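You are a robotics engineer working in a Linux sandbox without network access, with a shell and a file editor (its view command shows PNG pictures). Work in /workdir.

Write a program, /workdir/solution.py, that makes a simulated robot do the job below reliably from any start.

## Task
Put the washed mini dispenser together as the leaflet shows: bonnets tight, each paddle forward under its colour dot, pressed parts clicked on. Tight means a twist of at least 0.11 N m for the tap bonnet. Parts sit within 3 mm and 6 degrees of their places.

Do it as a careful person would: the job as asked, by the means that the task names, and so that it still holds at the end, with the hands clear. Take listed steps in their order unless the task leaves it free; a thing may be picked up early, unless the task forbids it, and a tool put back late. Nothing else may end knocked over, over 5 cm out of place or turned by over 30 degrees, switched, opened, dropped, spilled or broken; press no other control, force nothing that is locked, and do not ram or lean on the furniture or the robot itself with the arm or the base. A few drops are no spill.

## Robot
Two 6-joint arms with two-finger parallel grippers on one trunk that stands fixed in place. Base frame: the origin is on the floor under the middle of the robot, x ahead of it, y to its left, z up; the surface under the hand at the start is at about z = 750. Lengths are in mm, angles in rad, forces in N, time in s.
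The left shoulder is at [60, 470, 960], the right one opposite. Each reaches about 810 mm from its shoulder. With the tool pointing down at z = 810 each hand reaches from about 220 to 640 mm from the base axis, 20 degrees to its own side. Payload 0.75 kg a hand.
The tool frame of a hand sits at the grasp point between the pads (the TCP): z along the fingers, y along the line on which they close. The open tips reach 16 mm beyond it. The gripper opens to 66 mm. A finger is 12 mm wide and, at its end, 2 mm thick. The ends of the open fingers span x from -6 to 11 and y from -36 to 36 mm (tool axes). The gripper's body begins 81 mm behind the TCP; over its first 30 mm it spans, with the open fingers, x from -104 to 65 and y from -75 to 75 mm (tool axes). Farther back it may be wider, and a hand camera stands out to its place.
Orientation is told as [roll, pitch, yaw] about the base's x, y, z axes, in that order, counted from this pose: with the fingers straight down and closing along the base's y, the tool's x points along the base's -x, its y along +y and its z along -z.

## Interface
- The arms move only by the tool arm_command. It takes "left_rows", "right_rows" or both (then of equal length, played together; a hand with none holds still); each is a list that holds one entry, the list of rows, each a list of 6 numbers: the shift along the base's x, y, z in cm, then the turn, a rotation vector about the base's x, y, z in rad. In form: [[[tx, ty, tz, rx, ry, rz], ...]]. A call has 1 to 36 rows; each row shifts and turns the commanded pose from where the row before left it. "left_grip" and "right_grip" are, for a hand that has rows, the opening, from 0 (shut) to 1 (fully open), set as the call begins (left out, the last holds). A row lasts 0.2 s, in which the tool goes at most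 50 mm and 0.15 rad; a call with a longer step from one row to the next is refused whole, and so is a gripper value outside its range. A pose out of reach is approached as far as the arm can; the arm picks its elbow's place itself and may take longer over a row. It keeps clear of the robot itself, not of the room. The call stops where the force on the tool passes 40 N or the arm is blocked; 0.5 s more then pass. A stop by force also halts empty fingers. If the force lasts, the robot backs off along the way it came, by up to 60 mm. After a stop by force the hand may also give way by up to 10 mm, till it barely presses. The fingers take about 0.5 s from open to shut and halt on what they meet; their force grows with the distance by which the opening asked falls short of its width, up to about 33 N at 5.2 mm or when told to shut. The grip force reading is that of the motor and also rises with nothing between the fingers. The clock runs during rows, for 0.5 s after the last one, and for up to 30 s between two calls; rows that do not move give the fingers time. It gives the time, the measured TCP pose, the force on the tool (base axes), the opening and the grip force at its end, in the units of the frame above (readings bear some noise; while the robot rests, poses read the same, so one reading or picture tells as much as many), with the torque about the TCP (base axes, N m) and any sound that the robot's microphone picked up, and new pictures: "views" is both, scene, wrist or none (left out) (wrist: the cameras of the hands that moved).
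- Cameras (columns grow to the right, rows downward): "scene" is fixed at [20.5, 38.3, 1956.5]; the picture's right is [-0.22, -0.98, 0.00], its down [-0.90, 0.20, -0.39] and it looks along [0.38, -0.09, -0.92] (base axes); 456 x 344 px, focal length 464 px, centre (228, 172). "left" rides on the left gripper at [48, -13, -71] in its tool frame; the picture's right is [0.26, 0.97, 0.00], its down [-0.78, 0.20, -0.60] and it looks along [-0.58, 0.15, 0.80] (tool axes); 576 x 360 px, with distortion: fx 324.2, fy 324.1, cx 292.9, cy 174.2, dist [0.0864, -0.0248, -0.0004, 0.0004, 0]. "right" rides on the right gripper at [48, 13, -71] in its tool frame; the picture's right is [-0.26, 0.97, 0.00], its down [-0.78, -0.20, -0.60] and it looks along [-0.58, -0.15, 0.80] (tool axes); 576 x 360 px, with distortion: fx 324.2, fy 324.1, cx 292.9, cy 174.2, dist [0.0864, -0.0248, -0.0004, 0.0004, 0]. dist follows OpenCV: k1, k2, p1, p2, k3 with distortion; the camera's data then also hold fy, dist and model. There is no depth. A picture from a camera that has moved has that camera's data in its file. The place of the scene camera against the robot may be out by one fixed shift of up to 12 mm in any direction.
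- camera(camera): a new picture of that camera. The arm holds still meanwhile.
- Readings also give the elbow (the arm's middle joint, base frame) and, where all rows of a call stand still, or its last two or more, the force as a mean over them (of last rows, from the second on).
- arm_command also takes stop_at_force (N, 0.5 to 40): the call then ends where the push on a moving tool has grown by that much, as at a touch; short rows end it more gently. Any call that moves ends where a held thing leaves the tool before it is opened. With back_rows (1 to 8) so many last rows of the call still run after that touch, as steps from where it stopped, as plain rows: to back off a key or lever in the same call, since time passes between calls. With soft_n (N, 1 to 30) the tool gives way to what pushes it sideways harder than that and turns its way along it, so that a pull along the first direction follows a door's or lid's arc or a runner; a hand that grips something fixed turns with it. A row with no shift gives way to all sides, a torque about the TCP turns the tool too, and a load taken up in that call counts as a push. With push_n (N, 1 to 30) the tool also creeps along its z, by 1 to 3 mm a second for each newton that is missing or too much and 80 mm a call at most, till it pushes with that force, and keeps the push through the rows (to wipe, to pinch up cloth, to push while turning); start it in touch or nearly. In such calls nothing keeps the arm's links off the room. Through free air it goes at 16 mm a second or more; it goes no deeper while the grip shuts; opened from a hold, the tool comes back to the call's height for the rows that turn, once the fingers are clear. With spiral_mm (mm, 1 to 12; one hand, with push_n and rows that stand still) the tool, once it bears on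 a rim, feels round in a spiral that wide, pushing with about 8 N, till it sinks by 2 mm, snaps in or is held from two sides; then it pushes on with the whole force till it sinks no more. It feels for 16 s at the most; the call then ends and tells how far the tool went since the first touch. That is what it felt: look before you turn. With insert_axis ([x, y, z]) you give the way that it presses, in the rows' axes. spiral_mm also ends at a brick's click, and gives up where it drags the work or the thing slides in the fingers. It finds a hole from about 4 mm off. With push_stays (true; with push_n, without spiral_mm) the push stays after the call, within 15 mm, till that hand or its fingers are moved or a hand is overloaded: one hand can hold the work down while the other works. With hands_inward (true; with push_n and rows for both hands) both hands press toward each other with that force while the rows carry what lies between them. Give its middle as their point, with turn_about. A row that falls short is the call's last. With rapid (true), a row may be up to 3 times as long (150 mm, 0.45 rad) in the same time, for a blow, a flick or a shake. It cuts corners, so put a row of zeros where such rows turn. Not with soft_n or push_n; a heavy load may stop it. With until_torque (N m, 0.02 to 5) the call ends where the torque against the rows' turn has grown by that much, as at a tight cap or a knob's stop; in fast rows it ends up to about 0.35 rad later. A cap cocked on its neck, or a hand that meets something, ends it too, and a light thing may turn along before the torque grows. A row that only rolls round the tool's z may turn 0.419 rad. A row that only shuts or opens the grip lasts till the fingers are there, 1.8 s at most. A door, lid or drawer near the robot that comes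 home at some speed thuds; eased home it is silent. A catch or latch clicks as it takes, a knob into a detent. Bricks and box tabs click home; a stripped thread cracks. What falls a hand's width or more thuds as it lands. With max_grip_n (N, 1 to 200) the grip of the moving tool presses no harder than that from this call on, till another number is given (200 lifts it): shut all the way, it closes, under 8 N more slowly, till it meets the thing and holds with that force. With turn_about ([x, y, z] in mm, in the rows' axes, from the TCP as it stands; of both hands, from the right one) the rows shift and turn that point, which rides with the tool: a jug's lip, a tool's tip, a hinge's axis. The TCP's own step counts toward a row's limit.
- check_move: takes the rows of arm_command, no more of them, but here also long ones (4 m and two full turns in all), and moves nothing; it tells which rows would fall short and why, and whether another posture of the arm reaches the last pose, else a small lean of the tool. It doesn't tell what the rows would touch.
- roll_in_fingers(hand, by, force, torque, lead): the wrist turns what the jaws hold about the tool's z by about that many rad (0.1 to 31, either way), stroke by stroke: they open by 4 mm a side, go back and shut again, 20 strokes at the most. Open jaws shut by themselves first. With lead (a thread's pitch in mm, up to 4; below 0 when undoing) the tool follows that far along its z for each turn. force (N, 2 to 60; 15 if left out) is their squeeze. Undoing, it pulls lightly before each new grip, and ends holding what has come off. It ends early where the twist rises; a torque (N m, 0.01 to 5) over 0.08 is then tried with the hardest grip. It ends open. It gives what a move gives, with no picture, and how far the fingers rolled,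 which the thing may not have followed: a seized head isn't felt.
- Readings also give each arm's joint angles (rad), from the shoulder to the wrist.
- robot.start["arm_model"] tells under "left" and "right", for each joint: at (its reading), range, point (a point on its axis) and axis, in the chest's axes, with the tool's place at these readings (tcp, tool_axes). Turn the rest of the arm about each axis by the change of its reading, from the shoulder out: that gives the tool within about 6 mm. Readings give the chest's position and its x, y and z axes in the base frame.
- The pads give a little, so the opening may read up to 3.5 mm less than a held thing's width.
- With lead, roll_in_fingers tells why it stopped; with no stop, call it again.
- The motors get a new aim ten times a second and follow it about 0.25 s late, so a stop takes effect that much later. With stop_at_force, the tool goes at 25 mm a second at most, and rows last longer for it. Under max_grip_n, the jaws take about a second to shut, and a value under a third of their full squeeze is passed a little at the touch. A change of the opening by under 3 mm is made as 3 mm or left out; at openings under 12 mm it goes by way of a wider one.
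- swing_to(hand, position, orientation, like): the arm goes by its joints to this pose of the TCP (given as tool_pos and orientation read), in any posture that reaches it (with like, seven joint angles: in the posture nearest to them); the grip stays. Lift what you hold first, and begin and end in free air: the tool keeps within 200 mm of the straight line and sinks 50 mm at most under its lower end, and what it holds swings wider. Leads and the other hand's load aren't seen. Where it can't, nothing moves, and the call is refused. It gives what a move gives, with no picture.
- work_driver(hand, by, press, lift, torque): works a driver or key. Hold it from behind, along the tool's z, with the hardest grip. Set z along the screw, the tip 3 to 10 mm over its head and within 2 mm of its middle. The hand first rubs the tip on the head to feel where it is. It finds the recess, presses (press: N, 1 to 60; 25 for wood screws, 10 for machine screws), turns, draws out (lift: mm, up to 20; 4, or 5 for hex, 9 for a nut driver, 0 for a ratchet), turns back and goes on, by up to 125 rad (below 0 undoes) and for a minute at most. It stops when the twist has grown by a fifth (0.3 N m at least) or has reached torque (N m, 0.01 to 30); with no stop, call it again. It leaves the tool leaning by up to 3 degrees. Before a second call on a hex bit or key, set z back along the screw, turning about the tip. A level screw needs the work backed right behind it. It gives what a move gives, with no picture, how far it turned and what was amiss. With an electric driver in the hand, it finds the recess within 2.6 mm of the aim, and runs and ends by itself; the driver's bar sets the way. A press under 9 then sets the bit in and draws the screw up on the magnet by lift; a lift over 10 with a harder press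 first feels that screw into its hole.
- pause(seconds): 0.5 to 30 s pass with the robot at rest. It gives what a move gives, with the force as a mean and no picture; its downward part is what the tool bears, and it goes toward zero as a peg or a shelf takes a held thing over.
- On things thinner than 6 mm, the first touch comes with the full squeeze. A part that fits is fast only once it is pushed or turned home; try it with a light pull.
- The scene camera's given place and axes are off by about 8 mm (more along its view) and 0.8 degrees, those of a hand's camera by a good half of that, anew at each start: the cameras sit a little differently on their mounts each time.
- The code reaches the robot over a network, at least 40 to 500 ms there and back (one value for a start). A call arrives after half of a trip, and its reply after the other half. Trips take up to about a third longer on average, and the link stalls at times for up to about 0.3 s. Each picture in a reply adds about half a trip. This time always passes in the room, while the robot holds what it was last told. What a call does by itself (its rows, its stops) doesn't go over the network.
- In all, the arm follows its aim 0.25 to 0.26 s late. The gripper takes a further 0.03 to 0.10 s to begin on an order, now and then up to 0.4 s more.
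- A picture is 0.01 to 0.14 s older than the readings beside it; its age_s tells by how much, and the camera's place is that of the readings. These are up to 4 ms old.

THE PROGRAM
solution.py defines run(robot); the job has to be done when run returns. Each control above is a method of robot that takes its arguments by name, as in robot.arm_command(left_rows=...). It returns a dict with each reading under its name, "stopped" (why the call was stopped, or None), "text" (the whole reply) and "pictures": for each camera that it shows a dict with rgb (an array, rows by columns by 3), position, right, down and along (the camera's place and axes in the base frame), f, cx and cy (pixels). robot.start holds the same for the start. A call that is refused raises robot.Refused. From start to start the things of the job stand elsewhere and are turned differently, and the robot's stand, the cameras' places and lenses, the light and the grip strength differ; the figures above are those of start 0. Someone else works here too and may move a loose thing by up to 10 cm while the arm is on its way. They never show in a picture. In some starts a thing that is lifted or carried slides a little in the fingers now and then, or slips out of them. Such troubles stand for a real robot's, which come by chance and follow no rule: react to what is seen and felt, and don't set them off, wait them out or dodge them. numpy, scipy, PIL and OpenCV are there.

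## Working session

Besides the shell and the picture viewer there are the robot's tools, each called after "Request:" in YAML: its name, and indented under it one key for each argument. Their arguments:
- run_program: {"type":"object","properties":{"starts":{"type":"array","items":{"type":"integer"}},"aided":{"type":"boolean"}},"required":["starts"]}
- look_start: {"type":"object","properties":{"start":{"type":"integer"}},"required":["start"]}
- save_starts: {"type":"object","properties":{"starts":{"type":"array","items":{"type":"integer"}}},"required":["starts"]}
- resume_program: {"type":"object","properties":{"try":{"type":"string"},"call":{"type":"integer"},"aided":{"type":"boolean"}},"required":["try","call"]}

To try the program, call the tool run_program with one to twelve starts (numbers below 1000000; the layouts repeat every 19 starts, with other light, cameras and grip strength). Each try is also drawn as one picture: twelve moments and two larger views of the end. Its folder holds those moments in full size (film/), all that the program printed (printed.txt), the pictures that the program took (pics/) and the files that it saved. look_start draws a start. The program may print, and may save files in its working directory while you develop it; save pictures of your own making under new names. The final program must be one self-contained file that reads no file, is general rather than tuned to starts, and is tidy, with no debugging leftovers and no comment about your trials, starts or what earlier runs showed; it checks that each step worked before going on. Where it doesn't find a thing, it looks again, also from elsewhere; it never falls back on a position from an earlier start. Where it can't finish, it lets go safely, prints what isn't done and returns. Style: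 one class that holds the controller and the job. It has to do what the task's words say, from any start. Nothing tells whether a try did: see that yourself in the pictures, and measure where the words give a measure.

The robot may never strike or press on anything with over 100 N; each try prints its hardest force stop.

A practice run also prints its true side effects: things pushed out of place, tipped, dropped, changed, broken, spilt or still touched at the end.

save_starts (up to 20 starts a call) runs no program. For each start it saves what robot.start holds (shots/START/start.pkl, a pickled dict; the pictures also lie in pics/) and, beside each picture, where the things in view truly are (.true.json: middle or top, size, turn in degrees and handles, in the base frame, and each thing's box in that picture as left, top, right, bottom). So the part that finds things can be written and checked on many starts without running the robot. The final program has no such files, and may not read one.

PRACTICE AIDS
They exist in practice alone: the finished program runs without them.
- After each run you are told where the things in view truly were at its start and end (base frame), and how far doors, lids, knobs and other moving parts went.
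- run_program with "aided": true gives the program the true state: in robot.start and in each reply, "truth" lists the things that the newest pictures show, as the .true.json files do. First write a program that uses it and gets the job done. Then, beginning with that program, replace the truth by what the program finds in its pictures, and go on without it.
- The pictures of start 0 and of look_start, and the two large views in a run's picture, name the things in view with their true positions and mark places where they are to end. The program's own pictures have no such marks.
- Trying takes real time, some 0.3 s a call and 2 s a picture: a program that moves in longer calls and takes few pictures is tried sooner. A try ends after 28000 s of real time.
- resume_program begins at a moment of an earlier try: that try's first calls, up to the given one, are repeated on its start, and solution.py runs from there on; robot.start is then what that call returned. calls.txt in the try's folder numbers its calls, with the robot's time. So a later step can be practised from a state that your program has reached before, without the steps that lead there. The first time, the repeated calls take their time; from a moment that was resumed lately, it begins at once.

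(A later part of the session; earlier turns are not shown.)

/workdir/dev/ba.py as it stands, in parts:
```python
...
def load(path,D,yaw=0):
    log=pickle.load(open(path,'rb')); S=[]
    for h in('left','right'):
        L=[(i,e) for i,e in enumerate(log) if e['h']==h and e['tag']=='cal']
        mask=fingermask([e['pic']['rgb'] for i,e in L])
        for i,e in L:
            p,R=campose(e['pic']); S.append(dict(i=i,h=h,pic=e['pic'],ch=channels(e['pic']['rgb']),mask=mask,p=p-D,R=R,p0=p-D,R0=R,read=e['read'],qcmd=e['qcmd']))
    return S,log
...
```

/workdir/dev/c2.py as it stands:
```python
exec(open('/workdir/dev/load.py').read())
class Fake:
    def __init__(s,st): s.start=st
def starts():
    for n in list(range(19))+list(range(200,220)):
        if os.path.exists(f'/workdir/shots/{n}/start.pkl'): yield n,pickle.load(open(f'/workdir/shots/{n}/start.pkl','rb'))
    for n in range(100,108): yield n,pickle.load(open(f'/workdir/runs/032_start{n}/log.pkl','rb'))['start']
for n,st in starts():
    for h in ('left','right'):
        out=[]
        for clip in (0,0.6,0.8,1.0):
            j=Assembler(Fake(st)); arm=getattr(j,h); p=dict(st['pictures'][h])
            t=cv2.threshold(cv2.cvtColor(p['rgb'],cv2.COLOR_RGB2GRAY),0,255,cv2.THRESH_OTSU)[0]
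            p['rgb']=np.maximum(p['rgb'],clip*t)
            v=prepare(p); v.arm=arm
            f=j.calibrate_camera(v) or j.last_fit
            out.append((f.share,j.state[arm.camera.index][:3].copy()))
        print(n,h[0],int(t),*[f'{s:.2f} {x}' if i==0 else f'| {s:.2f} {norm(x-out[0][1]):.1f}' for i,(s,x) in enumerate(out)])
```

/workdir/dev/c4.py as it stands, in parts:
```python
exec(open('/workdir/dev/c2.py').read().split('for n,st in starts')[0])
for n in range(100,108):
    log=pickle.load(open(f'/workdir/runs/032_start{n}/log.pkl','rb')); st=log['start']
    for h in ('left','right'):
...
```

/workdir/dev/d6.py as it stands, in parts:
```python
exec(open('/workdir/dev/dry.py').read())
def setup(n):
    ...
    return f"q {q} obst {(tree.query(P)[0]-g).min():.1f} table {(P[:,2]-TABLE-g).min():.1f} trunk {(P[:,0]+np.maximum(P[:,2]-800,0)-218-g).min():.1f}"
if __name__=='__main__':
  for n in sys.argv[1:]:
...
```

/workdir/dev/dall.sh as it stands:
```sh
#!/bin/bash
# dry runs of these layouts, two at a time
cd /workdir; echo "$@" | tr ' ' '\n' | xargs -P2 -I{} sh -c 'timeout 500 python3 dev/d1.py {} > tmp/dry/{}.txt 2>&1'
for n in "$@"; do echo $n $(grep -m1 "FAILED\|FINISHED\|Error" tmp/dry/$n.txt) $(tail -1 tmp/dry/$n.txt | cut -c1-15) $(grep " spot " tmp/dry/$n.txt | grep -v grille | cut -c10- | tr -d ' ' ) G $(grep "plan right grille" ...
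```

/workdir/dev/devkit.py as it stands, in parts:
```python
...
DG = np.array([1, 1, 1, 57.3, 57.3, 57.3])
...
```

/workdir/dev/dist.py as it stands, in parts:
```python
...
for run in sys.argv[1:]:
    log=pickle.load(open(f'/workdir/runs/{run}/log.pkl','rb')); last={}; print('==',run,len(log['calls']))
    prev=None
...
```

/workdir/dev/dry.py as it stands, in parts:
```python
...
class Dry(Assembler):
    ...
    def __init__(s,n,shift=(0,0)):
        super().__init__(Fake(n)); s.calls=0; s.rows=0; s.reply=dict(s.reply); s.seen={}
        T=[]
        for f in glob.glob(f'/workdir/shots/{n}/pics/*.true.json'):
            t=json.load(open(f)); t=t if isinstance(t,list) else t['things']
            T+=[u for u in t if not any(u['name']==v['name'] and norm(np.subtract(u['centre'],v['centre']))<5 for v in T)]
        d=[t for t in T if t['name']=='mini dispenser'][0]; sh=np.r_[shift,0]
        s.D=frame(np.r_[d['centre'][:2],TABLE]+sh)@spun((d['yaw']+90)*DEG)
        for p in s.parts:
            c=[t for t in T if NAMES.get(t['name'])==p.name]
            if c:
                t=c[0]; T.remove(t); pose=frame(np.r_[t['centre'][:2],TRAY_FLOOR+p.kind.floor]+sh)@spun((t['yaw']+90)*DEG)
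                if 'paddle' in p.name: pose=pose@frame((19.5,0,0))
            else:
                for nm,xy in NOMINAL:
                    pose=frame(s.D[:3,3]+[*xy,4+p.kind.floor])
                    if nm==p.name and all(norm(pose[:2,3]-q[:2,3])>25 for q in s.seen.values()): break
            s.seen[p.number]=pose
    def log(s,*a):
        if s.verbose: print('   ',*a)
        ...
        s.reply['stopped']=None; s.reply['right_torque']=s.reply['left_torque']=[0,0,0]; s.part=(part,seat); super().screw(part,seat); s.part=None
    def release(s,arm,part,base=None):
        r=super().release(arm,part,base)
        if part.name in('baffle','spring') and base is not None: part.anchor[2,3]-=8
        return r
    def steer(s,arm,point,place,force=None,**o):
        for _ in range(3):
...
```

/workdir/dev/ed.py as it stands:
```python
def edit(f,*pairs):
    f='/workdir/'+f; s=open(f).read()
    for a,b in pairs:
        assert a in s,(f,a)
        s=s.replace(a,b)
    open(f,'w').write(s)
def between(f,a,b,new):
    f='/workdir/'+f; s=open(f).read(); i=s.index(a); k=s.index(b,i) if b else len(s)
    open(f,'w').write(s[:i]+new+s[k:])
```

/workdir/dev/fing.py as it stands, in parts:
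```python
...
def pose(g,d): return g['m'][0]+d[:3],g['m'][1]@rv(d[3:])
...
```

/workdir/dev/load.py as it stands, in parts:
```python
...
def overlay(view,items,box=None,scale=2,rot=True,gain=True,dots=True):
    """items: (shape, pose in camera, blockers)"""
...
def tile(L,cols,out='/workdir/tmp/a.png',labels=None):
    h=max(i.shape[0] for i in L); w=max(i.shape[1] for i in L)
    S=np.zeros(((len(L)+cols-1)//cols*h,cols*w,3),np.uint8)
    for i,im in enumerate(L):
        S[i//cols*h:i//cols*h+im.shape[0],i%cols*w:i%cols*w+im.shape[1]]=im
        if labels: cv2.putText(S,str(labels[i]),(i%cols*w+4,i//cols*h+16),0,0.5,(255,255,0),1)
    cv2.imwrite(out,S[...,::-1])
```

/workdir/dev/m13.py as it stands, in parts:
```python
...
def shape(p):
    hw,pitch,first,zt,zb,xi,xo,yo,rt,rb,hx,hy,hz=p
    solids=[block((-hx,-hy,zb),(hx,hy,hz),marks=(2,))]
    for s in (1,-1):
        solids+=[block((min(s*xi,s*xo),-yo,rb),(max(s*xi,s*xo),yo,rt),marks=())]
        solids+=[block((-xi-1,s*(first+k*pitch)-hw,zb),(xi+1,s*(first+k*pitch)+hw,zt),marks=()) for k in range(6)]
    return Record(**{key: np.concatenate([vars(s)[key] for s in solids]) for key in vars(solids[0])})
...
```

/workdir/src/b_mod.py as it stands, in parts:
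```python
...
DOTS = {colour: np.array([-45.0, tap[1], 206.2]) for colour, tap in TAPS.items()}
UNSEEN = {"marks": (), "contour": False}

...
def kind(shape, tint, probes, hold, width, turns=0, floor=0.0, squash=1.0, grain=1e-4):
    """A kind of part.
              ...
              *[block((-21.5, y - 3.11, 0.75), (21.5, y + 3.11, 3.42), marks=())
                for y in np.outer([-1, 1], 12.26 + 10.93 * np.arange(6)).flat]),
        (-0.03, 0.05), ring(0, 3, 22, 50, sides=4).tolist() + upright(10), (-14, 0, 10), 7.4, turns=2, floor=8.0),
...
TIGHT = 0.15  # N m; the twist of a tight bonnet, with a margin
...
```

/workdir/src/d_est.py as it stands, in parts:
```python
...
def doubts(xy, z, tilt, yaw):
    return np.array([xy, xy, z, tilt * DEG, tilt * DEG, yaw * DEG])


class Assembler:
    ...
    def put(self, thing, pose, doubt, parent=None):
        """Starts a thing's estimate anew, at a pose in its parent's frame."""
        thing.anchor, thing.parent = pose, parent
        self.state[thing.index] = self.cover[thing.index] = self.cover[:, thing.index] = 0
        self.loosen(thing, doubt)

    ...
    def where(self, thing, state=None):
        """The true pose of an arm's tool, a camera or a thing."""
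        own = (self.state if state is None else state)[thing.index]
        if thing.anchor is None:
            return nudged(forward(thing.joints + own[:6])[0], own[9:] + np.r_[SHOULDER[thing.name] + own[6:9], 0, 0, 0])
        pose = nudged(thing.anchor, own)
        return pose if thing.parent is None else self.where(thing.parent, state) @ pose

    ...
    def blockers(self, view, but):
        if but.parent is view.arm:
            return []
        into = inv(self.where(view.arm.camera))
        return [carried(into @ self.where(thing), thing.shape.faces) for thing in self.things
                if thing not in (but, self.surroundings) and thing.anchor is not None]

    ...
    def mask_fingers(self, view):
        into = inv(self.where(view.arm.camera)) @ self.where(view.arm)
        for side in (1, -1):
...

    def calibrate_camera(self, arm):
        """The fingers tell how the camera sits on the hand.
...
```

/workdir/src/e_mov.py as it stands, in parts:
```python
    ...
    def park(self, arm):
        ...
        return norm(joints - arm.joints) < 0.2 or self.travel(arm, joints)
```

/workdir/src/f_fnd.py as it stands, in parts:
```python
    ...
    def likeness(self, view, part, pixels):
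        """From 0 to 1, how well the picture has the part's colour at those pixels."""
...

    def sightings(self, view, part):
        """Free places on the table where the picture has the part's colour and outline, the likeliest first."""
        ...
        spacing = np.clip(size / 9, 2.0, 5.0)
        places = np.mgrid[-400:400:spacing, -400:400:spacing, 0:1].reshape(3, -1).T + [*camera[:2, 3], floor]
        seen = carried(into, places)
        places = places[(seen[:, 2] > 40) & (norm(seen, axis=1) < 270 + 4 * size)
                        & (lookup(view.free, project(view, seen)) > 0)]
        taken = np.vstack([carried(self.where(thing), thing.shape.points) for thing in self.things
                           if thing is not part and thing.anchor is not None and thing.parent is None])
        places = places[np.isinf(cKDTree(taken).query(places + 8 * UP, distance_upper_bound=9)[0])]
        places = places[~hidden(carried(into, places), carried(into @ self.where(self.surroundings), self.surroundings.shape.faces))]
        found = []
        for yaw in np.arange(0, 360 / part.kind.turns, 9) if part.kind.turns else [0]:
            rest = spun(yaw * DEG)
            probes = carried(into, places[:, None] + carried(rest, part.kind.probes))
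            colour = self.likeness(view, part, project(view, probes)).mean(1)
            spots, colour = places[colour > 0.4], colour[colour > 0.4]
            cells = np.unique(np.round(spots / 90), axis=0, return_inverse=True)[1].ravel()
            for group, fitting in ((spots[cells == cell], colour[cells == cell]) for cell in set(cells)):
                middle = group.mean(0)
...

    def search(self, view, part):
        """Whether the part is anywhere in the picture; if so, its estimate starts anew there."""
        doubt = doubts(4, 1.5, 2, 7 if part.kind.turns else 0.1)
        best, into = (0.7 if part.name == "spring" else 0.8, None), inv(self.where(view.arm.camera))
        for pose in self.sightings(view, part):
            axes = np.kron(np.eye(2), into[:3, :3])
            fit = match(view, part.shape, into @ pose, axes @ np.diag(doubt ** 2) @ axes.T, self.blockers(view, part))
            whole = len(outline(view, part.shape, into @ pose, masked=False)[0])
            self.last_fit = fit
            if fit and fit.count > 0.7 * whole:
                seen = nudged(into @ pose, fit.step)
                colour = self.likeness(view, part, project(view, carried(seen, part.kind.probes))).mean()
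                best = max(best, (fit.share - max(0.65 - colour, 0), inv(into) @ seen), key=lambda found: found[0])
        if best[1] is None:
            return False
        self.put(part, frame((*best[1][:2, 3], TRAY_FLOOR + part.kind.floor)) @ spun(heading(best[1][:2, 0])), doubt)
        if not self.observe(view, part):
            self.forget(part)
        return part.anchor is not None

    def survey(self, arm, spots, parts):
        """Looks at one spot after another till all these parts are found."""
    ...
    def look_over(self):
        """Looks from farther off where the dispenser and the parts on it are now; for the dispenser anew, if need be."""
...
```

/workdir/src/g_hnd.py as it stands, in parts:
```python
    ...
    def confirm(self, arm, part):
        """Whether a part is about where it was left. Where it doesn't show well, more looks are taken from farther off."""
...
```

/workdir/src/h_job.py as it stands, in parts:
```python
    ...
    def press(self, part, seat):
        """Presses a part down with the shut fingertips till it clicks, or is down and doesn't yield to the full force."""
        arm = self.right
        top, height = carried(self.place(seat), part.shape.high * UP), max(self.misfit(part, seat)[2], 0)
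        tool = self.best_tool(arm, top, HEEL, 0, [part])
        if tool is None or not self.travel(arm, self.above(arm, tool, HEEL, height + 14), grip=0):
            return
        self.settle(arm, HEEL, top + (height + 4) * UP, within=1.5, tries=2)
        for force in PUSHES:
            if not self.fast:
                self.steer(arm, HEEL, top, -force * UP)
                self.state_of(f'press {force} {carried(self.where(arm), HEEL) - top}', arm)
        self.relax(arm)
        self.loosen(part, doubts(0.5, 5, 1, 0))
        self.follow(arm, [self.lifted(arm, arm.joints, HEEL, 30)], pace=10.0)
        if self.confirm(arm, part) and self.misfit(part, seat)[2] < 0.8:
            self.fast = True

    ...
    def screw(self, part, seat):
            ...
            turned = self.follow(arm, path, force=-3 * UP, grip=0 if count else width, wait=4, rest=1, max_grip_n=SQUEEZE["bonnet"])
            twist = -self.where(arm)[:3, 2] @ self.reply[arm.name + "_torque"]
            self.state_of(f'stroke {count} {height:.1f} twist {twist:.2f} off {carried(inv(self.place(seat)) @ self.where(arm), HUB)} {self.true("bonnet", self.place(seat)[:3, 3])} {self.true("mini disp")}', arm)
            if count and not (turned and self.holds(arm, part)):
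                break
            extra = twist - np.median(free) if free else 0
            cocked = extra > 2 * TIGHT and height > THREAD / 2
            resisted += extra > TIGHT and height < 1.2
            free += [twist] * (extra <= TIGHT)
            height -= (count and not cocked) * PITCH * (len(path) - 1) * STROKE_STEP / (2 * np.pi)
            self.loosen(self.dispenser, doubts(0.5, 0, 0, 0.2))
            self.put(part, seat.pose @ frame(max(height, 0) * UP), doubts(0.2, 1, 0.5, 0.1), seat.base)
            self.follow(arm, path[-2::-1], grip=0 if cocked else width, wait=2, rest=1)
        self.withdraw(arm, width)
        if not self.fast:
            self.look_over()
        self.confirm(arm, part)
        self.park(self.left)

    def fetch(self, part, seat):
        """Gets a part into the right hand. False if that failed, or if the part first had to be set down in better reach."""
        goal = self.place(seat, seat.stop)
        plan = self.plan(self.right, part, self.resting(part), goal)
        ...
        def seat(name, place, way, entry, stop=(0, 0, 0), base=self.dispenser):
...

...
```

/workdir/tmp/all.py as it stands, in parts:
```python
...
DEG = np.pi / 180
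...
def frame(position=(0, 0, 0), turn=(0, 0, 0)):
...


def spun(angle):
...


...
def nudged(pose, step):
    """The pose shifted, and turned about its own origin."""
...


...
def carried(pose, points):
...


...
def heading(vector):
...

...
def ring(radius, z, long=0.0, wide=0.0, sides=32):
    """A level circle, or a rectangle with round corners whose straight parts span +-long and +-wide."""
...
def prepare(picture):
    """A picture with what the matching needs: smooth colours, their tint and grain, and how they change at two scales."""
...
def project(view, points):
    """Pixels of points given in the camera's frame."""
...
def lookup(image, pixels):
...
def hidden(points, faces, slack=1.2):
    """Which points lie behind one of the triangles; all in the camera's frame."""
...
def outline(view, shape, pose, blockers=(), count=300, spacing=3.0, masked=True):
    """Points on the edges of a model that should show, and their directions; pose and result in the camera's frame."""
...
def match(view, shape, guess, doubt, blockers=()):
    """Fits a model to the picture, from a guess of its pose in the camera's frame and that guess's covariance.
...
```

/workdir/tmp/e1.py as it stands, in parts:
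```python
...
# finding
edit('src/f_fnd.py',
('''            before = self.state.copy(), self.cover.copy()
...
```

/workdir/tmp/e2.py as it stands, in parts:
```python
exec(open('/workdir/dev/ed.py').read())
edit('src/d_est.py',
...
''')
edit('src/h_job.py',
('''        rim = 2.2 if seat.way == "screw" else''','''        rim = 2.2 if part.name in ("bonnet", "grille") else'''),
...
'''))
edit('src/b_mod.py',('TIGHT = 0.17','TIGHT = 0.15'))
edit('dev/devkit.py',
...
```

```bash
cd /workdir; cat > tmp/e3.py <<'E'
exec(open('/workdir/dev/ed.py').read())
edit('src/h_job.py',('''        if not self.fast:
            self.look_over()
        self.confirm(arm, part)
        self.park(self.left)
''','''        self.park(self.left)
        if not self.fast:
            self.look_over()
            self.confirm(self.right, part)
'''))
edit('dev/dry.py',
('''    def release(s,arm,part,base=None):
        r=super().release(arm,part,base)
        if part.name in('baffle','spring') and base is not None: part.anchor[2,3]-=8
        return r
''','''    def calibrate_camera(s,arm): s.park(arm)
    def press(s,part,seat):
        super().press(part,seat); part.anchor=seat.pose.copy()
    def do_step(s,seat):
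        k=[q is seat for q in s.steps].index(True); s.log('STEP',k,seat.name); ok=super().do_step(seat)
        if not ok: s.log('FAILED',k)
        return ok
'''),
('''s.reply=dict(s.reply); s.seen={}''','''s.reply=dict(s.reply,left_gripper_force=0,left_grip_force=9,right_grip_force=9); s.seen={}'''))
E
python3 tmp/e3.py; time dev/dall.sh 0 3; grep -v "route\|spin merit" tmp/dry/0.txt | cut -c1-200 | head -90
```

```text
0 TypeError: can't multiply sequence by non-int of type 'numpy.bool' TypeError: can' baffle(-195,70,0)25 baffle(-195,70,0)25 collar(-195,70,0)21 collar(-195,70,0)21 spike(-195,70,0)56 spike(-195,70,0)56 filter(-195,70,0)60 filter(-195,70,0)60 G lean 28 here 1.7 there 1.8 q
3 TypeError: can't multiply sequence by non-int of type 'numpy.bool' TypeError: can' baffle(-180,-10,0)10 baffle(-180,-10,0)10 collar(-175,-10,0)9 collar(-175,-10,0)9 spike(-170,-10,0)30 spike(-170,-10,0)30 filter(-165,-10,0)29 filter(-165,-10,0)29 G lean 28 here 1.8 there 2.4 q
=== start 0
    beyond -27.398783873228012
    STEP 0 baffle
    plan right baffle None
    spot baffle (-195, 70, 0) 25
    plan right baffle lean 25 here 2.3 there 3.2 q [ 0.65  0.64  1.03  0.07  1.04 -0.16]
    plan left baffle lean 8 here 3.9 there 3.9 q [-1.11  0.79  1.25  0.01  0.96 -0.07]
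    plan right baffle None
    at grasp [-0.  0.  0.  0.  0. -0.]
    width 17.0 9
    spot baffle (-195, 70, 0) 25
    plan right baffle lean 25 here 2.3 there 3.2 q [ 0.65  0.64  1.03  0.07  1.04 -0.16]
    at grasp [ 0. -0. -0. -0. -0. -0.]
    width 17.0 9
    misfit baffle [0.12 0.09 8.   0.   0.   0.04] False  
    tool merit 5.079042552217267 [0.67 0.65 1.01 0.   1.05 0.  ] 25.000000000000004
    misfit baffle [0. 0. 0. 0. 0. 0.] True  
    STEP 1 collar
    plan right collar None
    spot collar (-195, 70, 0) 21
    plan right collar lean 25 here 2.3 there 2.8 q [ 0.65  0.64  0.97  0.06  1.1  -0.15]
    plan left collar lean 0 here 4.0 there 3.5 q [-1.11  0.91  1.05  0.    1.18 -0.06]
    plan right collar None
    at grasp [-0.  0. -0.  0.  0.  0.]
    width 18.6 9
    spot collar (-195, 70, 0) 21
    plan right collar lean 25 here 2.3 there 2.8 q [ 0.65  0.64  0.97  0.06  1.1  -0.15]
    at grasp [ 0. -0. -0. -0.  0. -0.]
    width 18.6 9
    misfit collar [0.18 0.14 0.   0.   0.   0.04] False  
    STEP 2 spike
    plan right spike None
    spot spike (-195, 70, 0) 56
    plan right spike lean 31 here 2.1 there 3.9 q [ 0.66  0.55  1.11  0.02  0.95 -0.04]
    plan left spike lean 0 here 4.0 there 3.5 q [-1.11  0.9   1.04  0.    1.2  -0.06]
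    plan right spike None
    at grasp [-0.  0.  0.  0.  0. -0.]
    width 16.1 9
    spot spike (-195, 70, 0) 56
    plan right spike lean 31 here 2.1 there 3.9 q [ 0.66  0.55  1.11  0.02  0.95 -0.04]
    at grasp [ 0. -0.  0.  0. -0.  0.]
    width 16.1 9
    misfit spike [ 0.43 -0.01  0.    0.    0.    0.  ] True  
    STEP 3 filter
    plan right filter None
    spot filter (-195, 70, 0) 60
    plan right filter lean 34 here 1.9 there 3.8 q [ 0.51  0.53  1.08  0.01  0.94 -0.02]
    plan left filter lean 0 here 3.9 there 3.5 q [-1.11  0.92  1.05  0.    1.18 -0.06]
    plan right filter None
    at grasp [-0.  0.  0.  0.  0.  0.]
    width 19.0 9
    spot filter (-195, 70, 0) 60
    plan right filter lean 34 here 1.9 there 3.8 q [ 0.51  0.53  1.08  0.01  0.94 -0.02]
    at grasp [ 0. -0. -0. -0. -0. -0.]
    width 19.0 9
    misfit filter [0.15 0.09 0.   0.   0.   0.12] True  
    STEP 4 pan
    displaced [0. 0. 0.]
    displaced [0. 0. 0.]
    plan right pan lean 0 here 3.0 there 2.9 q [ 0.91  0.68  1.47  0.    0.99 -0.66]
    at grasp [-0. -0.  0.  0.  0. -0.]
    width 1.7999999999999998 9
    misfit pan [-25.98   0.02   0.     0.     0.    -0.  ] False  
    tool merit 3.2098727539592016 [ 1.13  0.68  1.68 -0.93  0.84  1.97] 38.00000000000001
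    misfit pan [0. 0. 0. 0. 0. 0.] False  
    STEP 5 grille
    plan right grille None
    spot grille (-195, 40, 0) 31
    spot grille (-195, 40, 0) 33
    spot grille (-195, 40, 0) 30
    spot grille (-195, 60, 0) 18
    plan right grille lean 28 here 1.7 there 1.8 q [ 1.01  0.61  1.66 -0.66  0.71  1.48]
    plan right grille lean 28 here 1.7 there 1.8 q [ 1.01  0.61  1.66 -0.66  0.71  1.48]
    plan right grille lean 28 here -0.3 there 1.8 q [ 1.01  0.61  1.66 -0.66  0.71  1.48]
    plan right grille lean 28 here -1.8 there 1.8 q [ 1.01  0.61  1.66 -0.66  0.71  1.48]
    plan left grille None
    plan right grille lean 0 here 3.9 there 2.5 q [ 1.02  0.72  1.44  0.    0.98 -2.12]
    at grasp [-0. -0.  0. -0.  0. -0.]
    width 6.4 9
    spot grille (-195, 40, 0) 33
    plan right grille lean 28 here 1.7 there 1.8 q [ 1.01  0.61  1.66 -0.66  0.71  1.48]
    at grasp [ 0. -0. -0. -0.  0. -0.]
    width 6.4 9
    misfit grille [ 0.02 -0.    0.    0.    0.    0.06] False  
    misfit pan [0. 0. 0. 0. 0. 0.] False  
    STEP 6 plunger
    plan right plunger lean 15 here 2.3 there 3.9 q [ 0.9   0.53  1.16 -0.03  1.19  0.12]
    at grasp [-0. -0.  0. -0.  0. -0.]
    width 5.0 9
    misfit plunger [ 0.55  0.67  0.    0.    0.   -0.04] False  
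real	0m57.574s
user	1m49.712s
sys	0m0.362s
```

```bash
cd /workdir; python3 - <<'E'
exec(open('/workdir/dev/ed.py').read())
edit('src/h_job.py',('''            free += [twist] * (extra <= TIGHT)
''','''            if extra <= TIGHT:
                free.append(twist)
'''))
E
cat > dev/g6.py <<'E'
# search of one part in logged survey pictures
exec(open('/workdir/dev/c2.py').read().split('for n,st in starts')[0])
def restore(st,p,skip):
    j=Assembler(Fake(st)); arm=getattr(j,p['h']); arm.width=p['width']; arm.joints=p['joints']
    arm.anchor=p['tool']; arm.camera.anchor=inv(p['tool'])@p['cam']; j.state[:]=0; j.cover*=1e-4
    arm.index=arm.index[:6]
    for i,T in p['things'].items():
        if j.things[i].name not in skip: j.put(j.things[i],T,doubts(.5,.5,.1,.1))
    j.put(j.surroundings,frame(p['things'][0][:3,3]),doubts(.1,.1,.1,.1))
    v=prepare(p['pic']); v.arm=arm; j.mask_fingers(v)
    bright = v.tint[v.smooth[..., 1] > np.median(v.smooth[..., 1])]
    return j,v
if __name__=='__main__':
  name=sys.argv[1]
  for run in sys.argv[2:]:
    log=pickle.load(open(f'/workdir/runs/{run}/log.pkl','rb')); st=log['start']
    P=[(i,p) for i,p in enumerate(log['pics']) if p['h']=='right' and p['tag']=='' and 1 in p['things']]
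    W=[p for p in log['pics'] if p['h']=='right' and p['tag']=='' and 1 not in p['things']][2:]
    vs=[prepare(p['pic']) for p in W]; white=np.mean([np.median(v.tint[v.smooth[..., 1] > np.median(v.smooth[..., 1])],axis=0) for v in vs],0)
    for i,p in P:
        j,v=restore(st,p,[name]); v.arm.white=white; part=[q for q in j.parts if q.name==name][0]; t=time.time(); j.last_fit=None
        ok=j.search(v,part); tr=[u for u in p['truth'] or [] if name in u['name']]
        print(run,i,ok,f'{time.time()-t:.1f}s',*( [f'{j.last_fit.share:.2f}',j.last_fit.count,j.where(part)[:3,3],round(heading(j.where(part)[:2,0])/DEG)] if ok else []),[(u['centre'],u['yaw']) for u in tr])
E
python3 dev/g6.py grille 032_start10{0,1,2,3,4,5,6,7}; python3 dev/g6.py spring 032_start100
```

```text
032_start100 8 False 1.1s [([427.0, -435.0, 769.0], -90.0)]
032_start100 9 True 1.3s 0.89 402 [ 427.57 -445.89  763.67] 178 [([427.0, -435.0, 769.0], -90.0)]
032_start100 10 False 1.2s [([427.0, -435.0, 769.0], -90.0)]
032_start100 11 True 1.4s 0.91 501 [ 427.93 -445.89  763.37] -2 [([427.0, -435.0, 769.0], -90.0)]
032_start100 12 False 1.0s [([427.0, -435.0, 769.0], -90.0)]
032_start100 13 False 1.0s [([427.0, -435.0, 769.0], -90.0)]
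032_start101 7 True 1.4s 0.88 533 [ 579.35 -337.    762.69] 3 [([585.0, -332.0, 769.0], -87.0)]
032_start101 8 False 1.1s [([585.0, -332.0, 769.0], -87.0)]
032_start101 9 True 1.4s 0.84 485 [ 578.98 -336.83  762.19] 3 [([585.0, -332.0, 769.0], -87.0)]
032_start101 15 False 1.0s [([585.0, -332.0, 769.0], -87.0)]
032_start101 16 False 0.5s [([585.0, -332.0, 769.0], -87.0)]
032_start101 17 False 1.0s [([585.0, -332.0, 769.0], -87.0)]
032_start101 18 False 0.8s [([585.0, -332.0, 769.0], -87.0)]
032_start102 7 True 1.3s 0.85 447 [ 436.07 -333.06  762.37] -1 [([434.0, -338.0, 769.0], -93.0)]
032_start102 8 False 1.2s [([434.0, -338.0, 769.0], -93.0)]
032_start102 9 True 1.5s 0.82 504 [ 435.34 -331.4   761.99] -1 [([434.0, -338.0, 769.0], -93.0)]
032_start103 8 True 1.3s 0.85 495 [ 517.63 -283.73  762.  ] 1 [([527.0, -285.0, 769.0], -90.0)]
032_start103 9 False 1.1s [([527.0, -285.0, 769.0], -90.0)]
032_start103 10 True 1.5s 0.86 483 [ 517.22 -283.86  761.55] 1 [([527.0, -285.0, 769.0], -90.0)]
032_start103 20 False 1.2s [([527.0, -285.0, 769.0], -90.0)]
032_start103 21 False 0.7s [([527.0, -285.0, 769.0], -90.0)]
032_start103 22 False 1.0s [([527.0, -285.0, 769.0], -90.0)]
032_start103 23 False 0.9s [([527.0, -285.0, 769.0], -90.0)]
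032_start104 7 True 1.3s 0.86 511 [ 433.73 -370.51  761.63] 3 [([439.0, -371.0, 769.0], -88.0)]
032_start104 8 False 1.0s [([439.0, -371.0, 769.0], -88.0)]
032_start104 9 True 1.4s 0.84 488 [ 433.02 -369.18  761.28] 3 [([439.0, -371.0, 769.0], -88.0)]
032_start105 8 False 1.1s [([427.0, -283.0, 769.0], -89.0)]
032_start105 9 True 1.4s 0.85 378 [ 428.28 -293.67  763.58] 2 [([427.0, -283.0, 769.0], -89.0)]
032_start105 10 False 1.2s [([427.0, -283.0, 769.0], -89.0)]
032_start105 11 True 1.4s 0.82 523 [ 428.63 -282.72  762.97] 2 [([427.0, -283.0, 769.0], -89.0)]
032_start105 12 False 0.9s [([427.0, -283.0, 769.0], -89.0)]
032_start105 13 False 0.8s [([427.0, -283.0, 769.0], -89.0)]
032_start106 7 True 1.3s 0.89 533 [ 436.39 -375.44  762.96] -1 [([437.0, -377.0, 769.0], -92.0)]
032_start106 8 False 1.0s [([437.0, -377.0, 769.0], -92.0)]
032_start106 9 True 1.3s 0.84 481 [ 435.89 -375.38  762.  ] -1 [([437.0, -377.0, 769.0], -92.0)]
032_start107 7 True 1.2s 0.87 429 [ 533.85 -287.06  761.9 ] 0 [([527.0, -285.0, 769.0], -90.0)]
032_start107 8 False 1.1s [([527.0, -285.0, 769.0], -90.0)]
032_start107 9 False 1.2s [([527.0, -285.0, 769.0], -90.0)]
032_start107 15 False 1.2s [([527.0, -285.0, 769.0], -90.0)]
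032_start107 16 False 0.8s [([526.0, -287.0, 769.0], -90.0)]
032_start107 17 False 1.0s [([526.0, -287.0, 769.0], -90.0)]
032_start107 18 False 0.9s [([526.0, -287.0, 769.0], -90.0)]
032_start100 8 False 0.2s []
032_start100 9 True 0.2s 0.94 36 [ 296.54 -380.53  753.4 ] 0 [([293.0, -373.0, 763.0], -90.0), ([355.0, -373.0, 763.0], -90.0)]
032_start100 10 True 0.1s 0.90 41 [ 358.72 -381.46  753.36] 0 [([355.0, -373.0, 763.0], -90.0)]
032_start100 11 False 0.1s [([355.0, -373.0, 763.0], -90.0)]
032_start100 12 True 0.2s 0.75 32 [ 561.03 -505.25  754.46] 0 []
032_start100 13 True 0.1s 0.67 27 [ 588.73 -467.45  753.85] 0 []
```

```bash
cd /workdir; cat > tmp/t.py <<'E'
__name__='x'
exec(open('/workdir/dev/g6.py').read())
log=pickle.load(open(f'/workdir/runs/032_start105/log.pkl','rb')); L=[]
for i in (9,11):
    p=log['pics'][i]; j,v=restore(log['start'],p,['grille']); part=j.parts[5]; into=inv(p['cam'])
    print([ (q[:3,3].round(),round(heading(q[:2,0])/DEG)) for q in j.sightings(v,part)])
    for dy in (-21.9,-10.93,0,10.93,21.9):
        T=into@frame((428.5,-282.7+dy,762.5))@spun(2*DEG)
        f=match(v,part.shape,T,np.diag(doubts(1.5,1.5,1,1)**2)); print(i,dy,round(f.share,3),f.count,f.step*DG)
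    L.append(overlay(v,[(part.shape,into@frame((428.5,-282.7,762.5))@spun(2*DEG),())],scale=1.3))
log=pickle.load(open(f'/workdir/runs/032_start100/log.pkl','rb'))
for i in (12,13):
    p=log['pics'][i]; j,v=restore(log['start'],p,['spring']); part=j.parts[8]; into=inv(p['cam']); j.search(v,part)
    print(part.name,j.where(j.surroundings)[:3,3],part.anchor is not None and j.where(part)[:3,3])
    sh=j.surroundings.shape; sh.sharp[:]=True
    L.append(overlay(v,[(part.shape,into@j.where(part),())] if part.anchor is not None else [],scale=1.3))
tile(L,2)
E
python3 tmp/t.py
```

```text
[(array([ 428., -300.,  762.]), 0), (array([353.,  90., 762.]), 0), (array([ 428., -180.,  762.]), 0), (array([ 418., -170.,  762.]), 9)]
9 -21.9 0.767 377 [-0.05  0.73 -0.93 -0.18  0.03  0.09]
9 -10.93 0.847 378 [ 0.15  0.51 -1.02 -0.03 -0.09  0.12]
9 0 0.914 372 [ 0.4   0.3  -1.13  0.05 -0.14  0.1 ]
9 10.93 0.853 367 [ 0.66  0.1  -1.35  0.08 -0.13  0.11]
9 21.9 0.71 373 [ 0.82 -0.09 -1.44  0.05 -0.12  0.19]
[(array([ 428., -278.,  762.]), 0), (array([ 428., -298.,  762.]), 0), (array([ 433., -288.,  762.]), 0), (array([ 428., -263.,  762.]), 0)]
11 -21.9 0.671 519 [-0.45  0.91 -0.03  0.12  0.11  0.13]
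11 -10.93 0.713 523 [-0.31  0.63 -0.08  0.12  0.16  0.11]
11 0 0.816 526 [-0.08  0.36 -0.39  0.18 -0.13 -0.02]
11 10.93 0.721 523 [ 0.13  0.13 -0.42  0.16 -0.06  0.03]
11 21.9 0.675 510 [ 0.26 -0.15 -0.33  0.11 -0.08  0.03]
spring [ 478.07 -168.25  750.  ] [ 561.81 -480.1   754.05]
spring [ 478.11 -168.12  750.  ] [ 588.73 -467.45  753.85]
```

View /workdir/tmp/a.png

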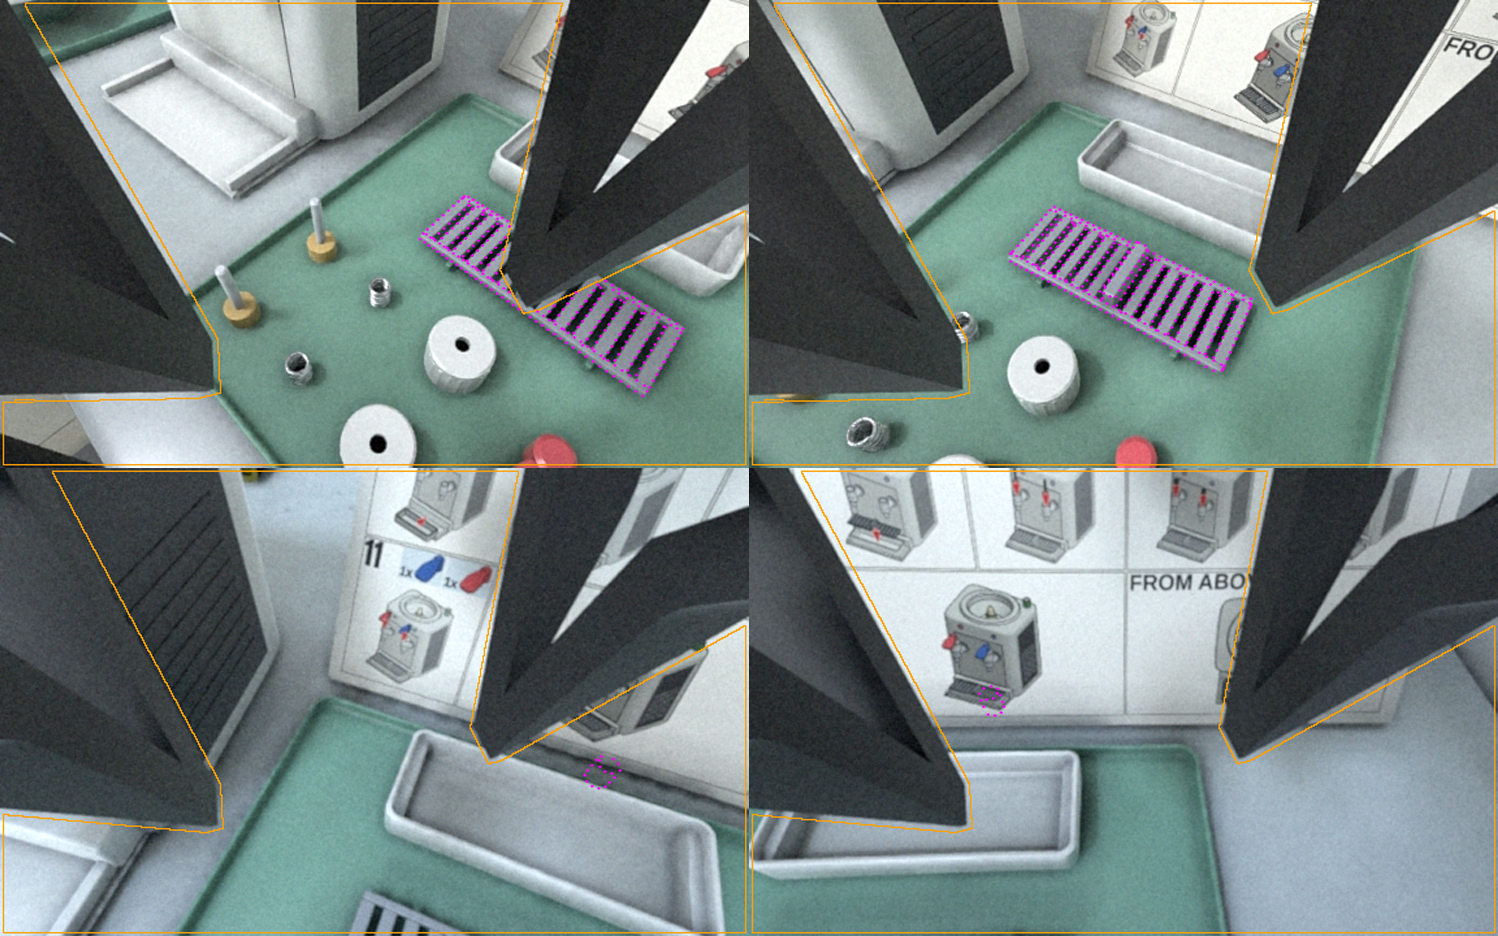

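```bash
cd /workdir; cat > tmp/t.py <<'E'
__name__='x'
exec(open('/workdir/dev/g6.py').read())
for run in [f'032_start{n}' for n in range(100,108)]:
    log=pickle.load(open(f'/workdir/runs/{run}/log.pkl','rb')); st=log['start']
    P=[(i,p) for i,p in enumerate(log['pics']) if p['h']=='right' and p['tag']=='' and 1 in p['things']]
    W=[p for p in log['pics'] if p['h']=='right' and p['tag']=='' and 1 not in p['things']][2:]
    vs=[prepare(p['pic']) for p in W]; white=np.mean([np.median(v.tint[v.smooth[..., 1] > np.median(v.smooth[..., 1])],axis=0) for v in vs],0)
    TR=[u['centre'] for c in log['calls'][:60] for u in c['reply'].get('truth') or [] if 'spring' in u['name']]
    for i,p in P:
        j,v=restore(st,p,['spring']); v.arm.white=white; part=j.parts[8]; into=inv(p['cam']); out=[]
        doubt=doubts(4,1.5,2,.1); axes = np.kron(np.eye(2), into[:3, :3])
        for pose in j.sightings(v,part):
            fit = match(v, part.shape, into @ pose, axes @ np.diag(doubt ** 2) @ axes.T, j.blockers(v, part))
            whole = len(outline(v, part.shape, into @ pose, masked=False)[0])
            if fit and fit.count>.7*whole:
                seen=nudged(into@pose,fit.step); px=project(v, carried(seen, part.kind.probes))
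                real=min(norm(np.subtract(t,(inv(into)@seen)[:3,3])[:2]) for t in TR)<18
                col=j.likeness(v,part,px).mean(); rp=project(v,carried(seen,ring(17,0,sides=16)))
                tint=lookup(v.tint,rp)-white
                if real or fit.share>.55: out.append(f"{'REAL' if real else 'fake'} sh {fit.share:.2f} n{fit.count} col {col:.2f} gr {lookup(v.grain,px).mean():.2f} ringgr {np.median(lookup(v.grain,rp)):.3f} tint {np.median(tint,0)}")
        for o in out: print(run[-3:],i,o)
E
python3 tmp/t.py
```

```text
100 8 fake sh 0.56 n27 col 0.40 gr 0.19 ringgr 0.095 tint [-0.07  0.05]
100 9 REAL sh 0.97 n36 col 0.81 gr 0.18 ringgr 0.016 tint [-0.27 -0.07]
100 9 REAL sh 0.90 n30 col 0.82 gr 0.12 ringgr 0.016 tint [-0.27 -0.09]
100 9 fake sh 0.67 n27 col 0.75 gr 0.25 ringgr 0.134 tint [-0.07  0.03]
100 9 fake sh 0.73 n26 col 0.55 gr 0.25 ringgr 0.225 tint [-0.05  0.04]
100 10 REAL sh 0.88 n41 col 0.65 gr 0.09 ringgr 0.013 tint [-0.26 -0.08]
100 12 fake sh 0.67 n30 col 0.54 gr 0.08 ringgr 0.061 tint [ 0.03 -0.03]
100 12 fake sh 0.77 n31 col 0.64 gr 0.07 ringgr 0.033 tint [-0.   -0.02]
100 12 fake sh 0.83 n24 col 0.51 gr 0.06 ringgr 0.035 tint [ 0. -0.]
100 12 fake sh 0.78 n32 col 0.62 gr 0.07 ringgr 0.041 tint [-0.   -0.01]
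100 13 fake sh 0.78 n27 col 0.66 gr 0.10 ringgr 0.049 tint [ 0.01 -0.02]
101 7 fake sh 0.59 n29 col 0.60 gr 0.20 ringgr 0.126 tint [-0.01  0.06]
101 7 fake sh 0.58 n31 col 0.71 gr 0.27 ringgr 0.195 tint [-0.01  0.04]
101 8 REAL sh 0.94 n31 col 0.84 gr 0.13 ringgr 0.007 tint [-0.26 -0.09]
101 8 REAL sh 0.84 n25 col 0.84 gr 0.10 ringgr 0.009 tint [-0.23 -0.12]
101 8 fake sh 0.55 n29 col 0.23 gr 0.08 ringgr 0.047 tint [-0.18 -0.15]
102 7 fake sh 0.63 n35 col 0.65 gr 0.15 ringgr 0.070 tint [-0.06  0.03]
102 8 REAL sh 0.78 n27 col 0.88 gr 0.16 ringgr 0.010 tint [-0.27 -0.1 ]
102 8 REAL sh 1.00 n31 col 0.88 gr 0.15 ringgr 0.008 tint [-0.26 -0.1 ]
102 8 fake sh 0.63 n27 col 0.57 gr 0.08 ringgr 0.032 tint [-0.02  0.  ]
103 8 REAL sh 0.87 n30 col 0.63 gr 0.14 ringgr 0.015 tint [-0.23 -0.12]
103 8 fake sh 0.58 n33 col 0.56 gr 0.20 ringgr 0.142 tint [-0.04 -0.04]
103 8 fake sh 0.71 n34 col 0.49 gr 0.09 ringgr 0.069 tint [-0.02 -0.03]
103 8 fake sh 0.66 n29 col 0.74 gr 0.20 ringgr 0.157 tint [-0.05 -0.03]
103 9 REAL sh 0.94 n31 col 0.86 gr 0.16 ringgr 0.011 tint [-0.24 -0.14]
103 9 REAL sh 0.86 n28 col 0.94 gr 0.15 ringgr 0.015 tint [-0.25 -0.15]
103 10 REAL sh 0.78 n27 col 0.86 gr 0.13 ringgr 0.014 tint [-0.24 -0.15]
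104 7 fake sh 0.58 n33 col 0.52 gr 0.11 ringgr 0.072 tint [-0.04  0.02]
104 8 REAL sh 0.87 n31 col 0.86 gr 0.15 ringgr 0.008 tint [-0.29 -0.05]
104 8 REAL sh 0.93 n27 col 0.85 gr 0.14 ringgr 0.008 tint [-0.28 -0.07]
104 8 fake sh 0.56 n25 col 0.67 gr 0.15 ringgr 0.053 tint [-0.21 -0.07]
105 8 fake sh 0.69 n35 col 0.51 gr 0.20 ringgr 0.181 tint [-0.04  0.03]
105 8 fake sh 0.60 n35 col 0.42 gr 0.10 ringgr 0.087 tint [-0.04  0.04]
105 8 fake sh 0.56 n34 col 0.53 gr 0.23 ringgr 0.204 tint [-0.08  0.01]
105 9 REAL sh 1.00 n32 col 0.86 gr 0.18 ringgr 0.013 tint [-0.25 -0.09]
105 9 REAL sh 0.89 n28 col 0.89 gr 0.15 ringgr 0.013 tint [-0.27 -0.1 ]
105 10 REAL sh 0.89 n28 col 0.89 gr 0.12 ringgr 0.023 tint [-0.27 -0.11]
105 11 REAL sh 0.90 n41 col 0.80 gr 0.14 ringgr 0.013 tint [-0.21 -0.08]
105 11 REAL sh 0.93 n41 col 0.79 gr 0.14 ringgr 0.014 tint [-0.2  -0.08]
105 13 fake sh 0.81 n26 col 0.07 gr 0.10 ringgr 0.043 tint [-0.23 -0.09]
106 7 REAL sh 0.91 n33 col 0.87 gr 0.17 ringgr 0.006 tint [-0.25 -0.08]
106 7 fake sh 0.68 n31 col 0.66 gr 0.13 ringgr 0.078 tint [-0.1 -0. ]
106 7 fake sh 0.65 n31 col 0.58 gr 0.23 ringgr 0.190 tint [-0.04  0.03]
106 8 REAL sh 0.83 n29 col 0.84 gr 0.15 ringgr 0.007 tint [-0.28 -0.09]
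106 8 REAL sh 0.85 n27 col 0.88 gr 0.14 ringgr 0.008 tint [-0.28 -0.1 ]
107 7 fake sh 0.58 n33 col 0.58 gr 0.21 ringgr 0.097 tint [-0.04  0.06]
107 8 REAL sh 0.97 n31 col 0.77 gr 0.13 ringgr 0.011 tint [-0.26 -0.06]
107 8 REAL sh 0.82 n28 col 0.86 gr 0.12 ringgr 0.012 tint [-0.27 -0.07]
```

```bash
cd /workdir; python3 - <<'E'
exec(open('/workdir/dev/ed.py').read())
edit('src/b_mod.py',('12.26 + 10.93 * np.arange(6)','12.26 + SLAT * np.arange(6)'),
('''UNSEEN = {''','''SLAT = 10.93  # from one slat of the grille to the next
UNSEEN = {'''))
between('src/f_fnd.py','    def search(','        if best[1] is None','''    def search(self, view, part):
        """Whether the part is anywhere in the picture; if so, its estimate starts anew there.

        The grille looks much the same one slat farther on, and a spring has to be told from print by the plain ground round it.
        """
        doubt, poses = doubts(4, 1.5, 2, 7 if part.kind.turns else 0.1), self.sightings(view, part)
        best, into = (0.7 if part.name == "spring" else 0.78, None), inv(self.where(view.arm.camera))
        if part.name == "grille":
            poses = [pose @ frame((0, SLAT * count, 0)) for pose in poses[:2] for count in range(-2, 3)]
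        for pose in poses:
            axes = np.kron(np.eye(2), into[:3, :3])
            fit = match(view, part.shape, into @ pose, axes @ np.diag(doubt ** 2) @ axes.T, self.blockers(view, part))
            whole = len(outline(view, part.shape, into @ pose, masked=False)[0])
            self.last_fit = fit
            if fit and fit.count > 0.7 * whole:
                seen = nudged(into @ pose, fit.step)
                inside, around = (project(view, carried(seen, points)) for points in (part.kind.probes, ring(17, 0)))
                if part.name != "spring" or lookup(view.grain, inside).mean() > 3.8 * np.median(lookup(view.grain, around)):
                    merit = fit.share - max(0.65 - self.likeness(view, part, inside).mean(), 0)
                    best = max(best, (merit, inv(into) @ seen), key=lambda found: found[0])
''')
edit('src/f_fnd.py',('''        places = places[~hidden(carried(into, places), carried(into @ self.where(self.surroundings), self.surroundings.shape.faces))]
''',''))
E
python3 dev/g6.py grille 032_start10{0,1,2,3,4,5,6,7} | grep True; python3 dev/g6.py spring 032_start10{0,3,5} | grep True; sed -n '/def sightings/,/found = \[\]/p' src/f_fnd.py
```

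```text
032_start100 9 True 1.9s 0.89 393 [ 427.57 -445.88  763.67] -2 [([427.0, -435.0, 769.0], -90.0)]
032_start100 11 True 2.1s 0.90 501 [ 427.94 -445.89  763.37] -2 [([427.0, -435.0, 769.0], -90.0)]
032_start101 7 True 2.6s 0.89 533 [ 579.35 -336.99  762.69] 3 [([585.0, -332.0, 769.0], -87.0)]
032_start101 9 True 2.1s 0.83 484 [ 579.01 -336.83  762.18] 3 [([585.0, -332.0, 769.0], -87.0)]
032_start102 7 True 2.4s 0.85 446 [ 436.07 -333.06  762.37] -1 [([434.0, -338.0, 769.0], -93.0)]
032_start102 9 True 2.3s 0.81 504 [ 435.07 -331.47  762.17] -1 [([434.0, -338.0, 769.0], -93.0)]
032_start103 8 True 2.3s 0.85 495 [ 517.63 -283.73  762.  ] 1 [([527.0, -285.0, 769.0], -90.0)]
032_start103 10 True 2.3s 0.85 483 [ 517.28 -283.84  761.5 ] 1 [([527.0, -285.0, 769.0], -90.0)]
032_start104 7 True 2.4s 0.86 510 [ 433.73 -370.51  761.63] 3 [([439.0, -371.0, 769.0], -88.0)]
032_start104 9 True 2.6s 0.83 489 [ 433.   -369.18  761.29] 3 [([439.0, -371.0, 769.0], -88.0)]
032_start105 8 True 2.3s 0.78 393 [ 428.96 -282.8   762.8 ] 2 [([427.0, -283.0, 769.0], -89.0)]
032_start105 9 True 2.2s 0.92 372 [ 427.91 -282.72  763.58] 2 [([427.0, -283.0, 769.0], -89.0)]
032_start105 10 True 2.5s 0.79 500 [ 429.18 -282.4   761.65] 2 [([427.0, -283.0, 769.0], -89.0)]
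032_start105 11 True 2.4s 0.82 524 [ 428.64 -282.72  762.98] 2 [([427.0, -283.0, 769.0], -89.0)]
032_start106 7 True 2.7s 0.89 534 [ 436.4  -375.44  762.96] -1 [([437.0, -377.0, 769.0], -92.0)]
032_start106 9 True 2.4s 0.84 482 [ 435.93 -375.37  761.96] -1 [([437.0, -377.0, 769.0], -92.0)]
032_start107 7 True 2.3s 0.87 428 [ 533.85 -287.07  761.91] 0 [([527.0, -285.0, 769.0], -90.0)]
032_start107 9 True 2.5s 0.78 503 [ 533.97 -285.91  761.4 ] 0 [([527.0, -285.0, 769.0], -90.0)]
032_start100 9 True 0.2s 0.94 36 [ 296.54 -380.53  753.4 ] 0 [([293.0, -373.0, 763.0], -90.0), ([355.0, -373.0, 763.0], -90.0)]
032_start100 10 True 0.1s 0.90 41 [ 358.72 -381.46  753.36] 0 [([355.0, -373.0, 763.0], -90.0)]
032_start103 8 True 0.2s 0.87 30 [ 444.91 -223.14  753.49] 0 [([455.0, -223.0, 763.0], -90.0)]
032_start103 9 True 0.2s 0.94 31 [ 383.33 -223.94  753.86] 0 [([393.0, -223.0, 763.0], -90.0), ([455.0, -223.0, 763.0], -90.0)]
032_start103 10 True 0.1s 0.78 27 [ 445.13 -223.54  753.65] 0 [([455.0, -223.0, 763.0], -90.0)]
032_start105 9 True 0.2s 1.00 32 [ 293.31 -224.88  753.26] 0 [([292.0, -224.0, 763.0], -89.0), ([354.0, -223.0, 763.0], -89.0)]
032_start105 10 True 0.1s 0.89 28 [ 355.22 -223.85  753.54] 0 [([354.0, -223.0, 763.0], -89.0)]
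032_start105 11 True 0.2s 0.90 41 [ 292.85 -225.36  753.92] 0 [([292.0, -224.0, 763.0], -89.0), ([354.0, -223.0, 763.0], -89.0)]
    def sightings(self, view, part):
        """Free places on the table where the picture has the part's colour and outline, the likeliest first."""
        shape, camera, floor = part.shape, self.where(view.arm.camera), TRAY_FLOOR + part.kind.floor
        into, size = inv(camera), (shape.high - shape.low)[:2].min()
        spacing = np.clip(size / 9, 2.0, 5.0)
        places = np.mgrid[-400:400:spacing, -400:400:spacing, 0:1].reshape(3, -1).T + [*camera[:2, 3], floor]
        seen = carried(into, places)
        places = places[(seen[:, 2] > 40) & (norm(seen, axis=1) < 270 + 4 * size)
                        & (lookup(view.free, project(view, seen)) > 0)]
        taken = np.vstack([carried(self.where(thing), thing.shape.points) for thing in self.things
                           if thing is not part and thing.anchor is not None and thing.parent is None])
        places = places[np.isinf(cKDTree(taken).query(places + 8 * UP, distance_upper_bound=9)[0])]
        found = []
```

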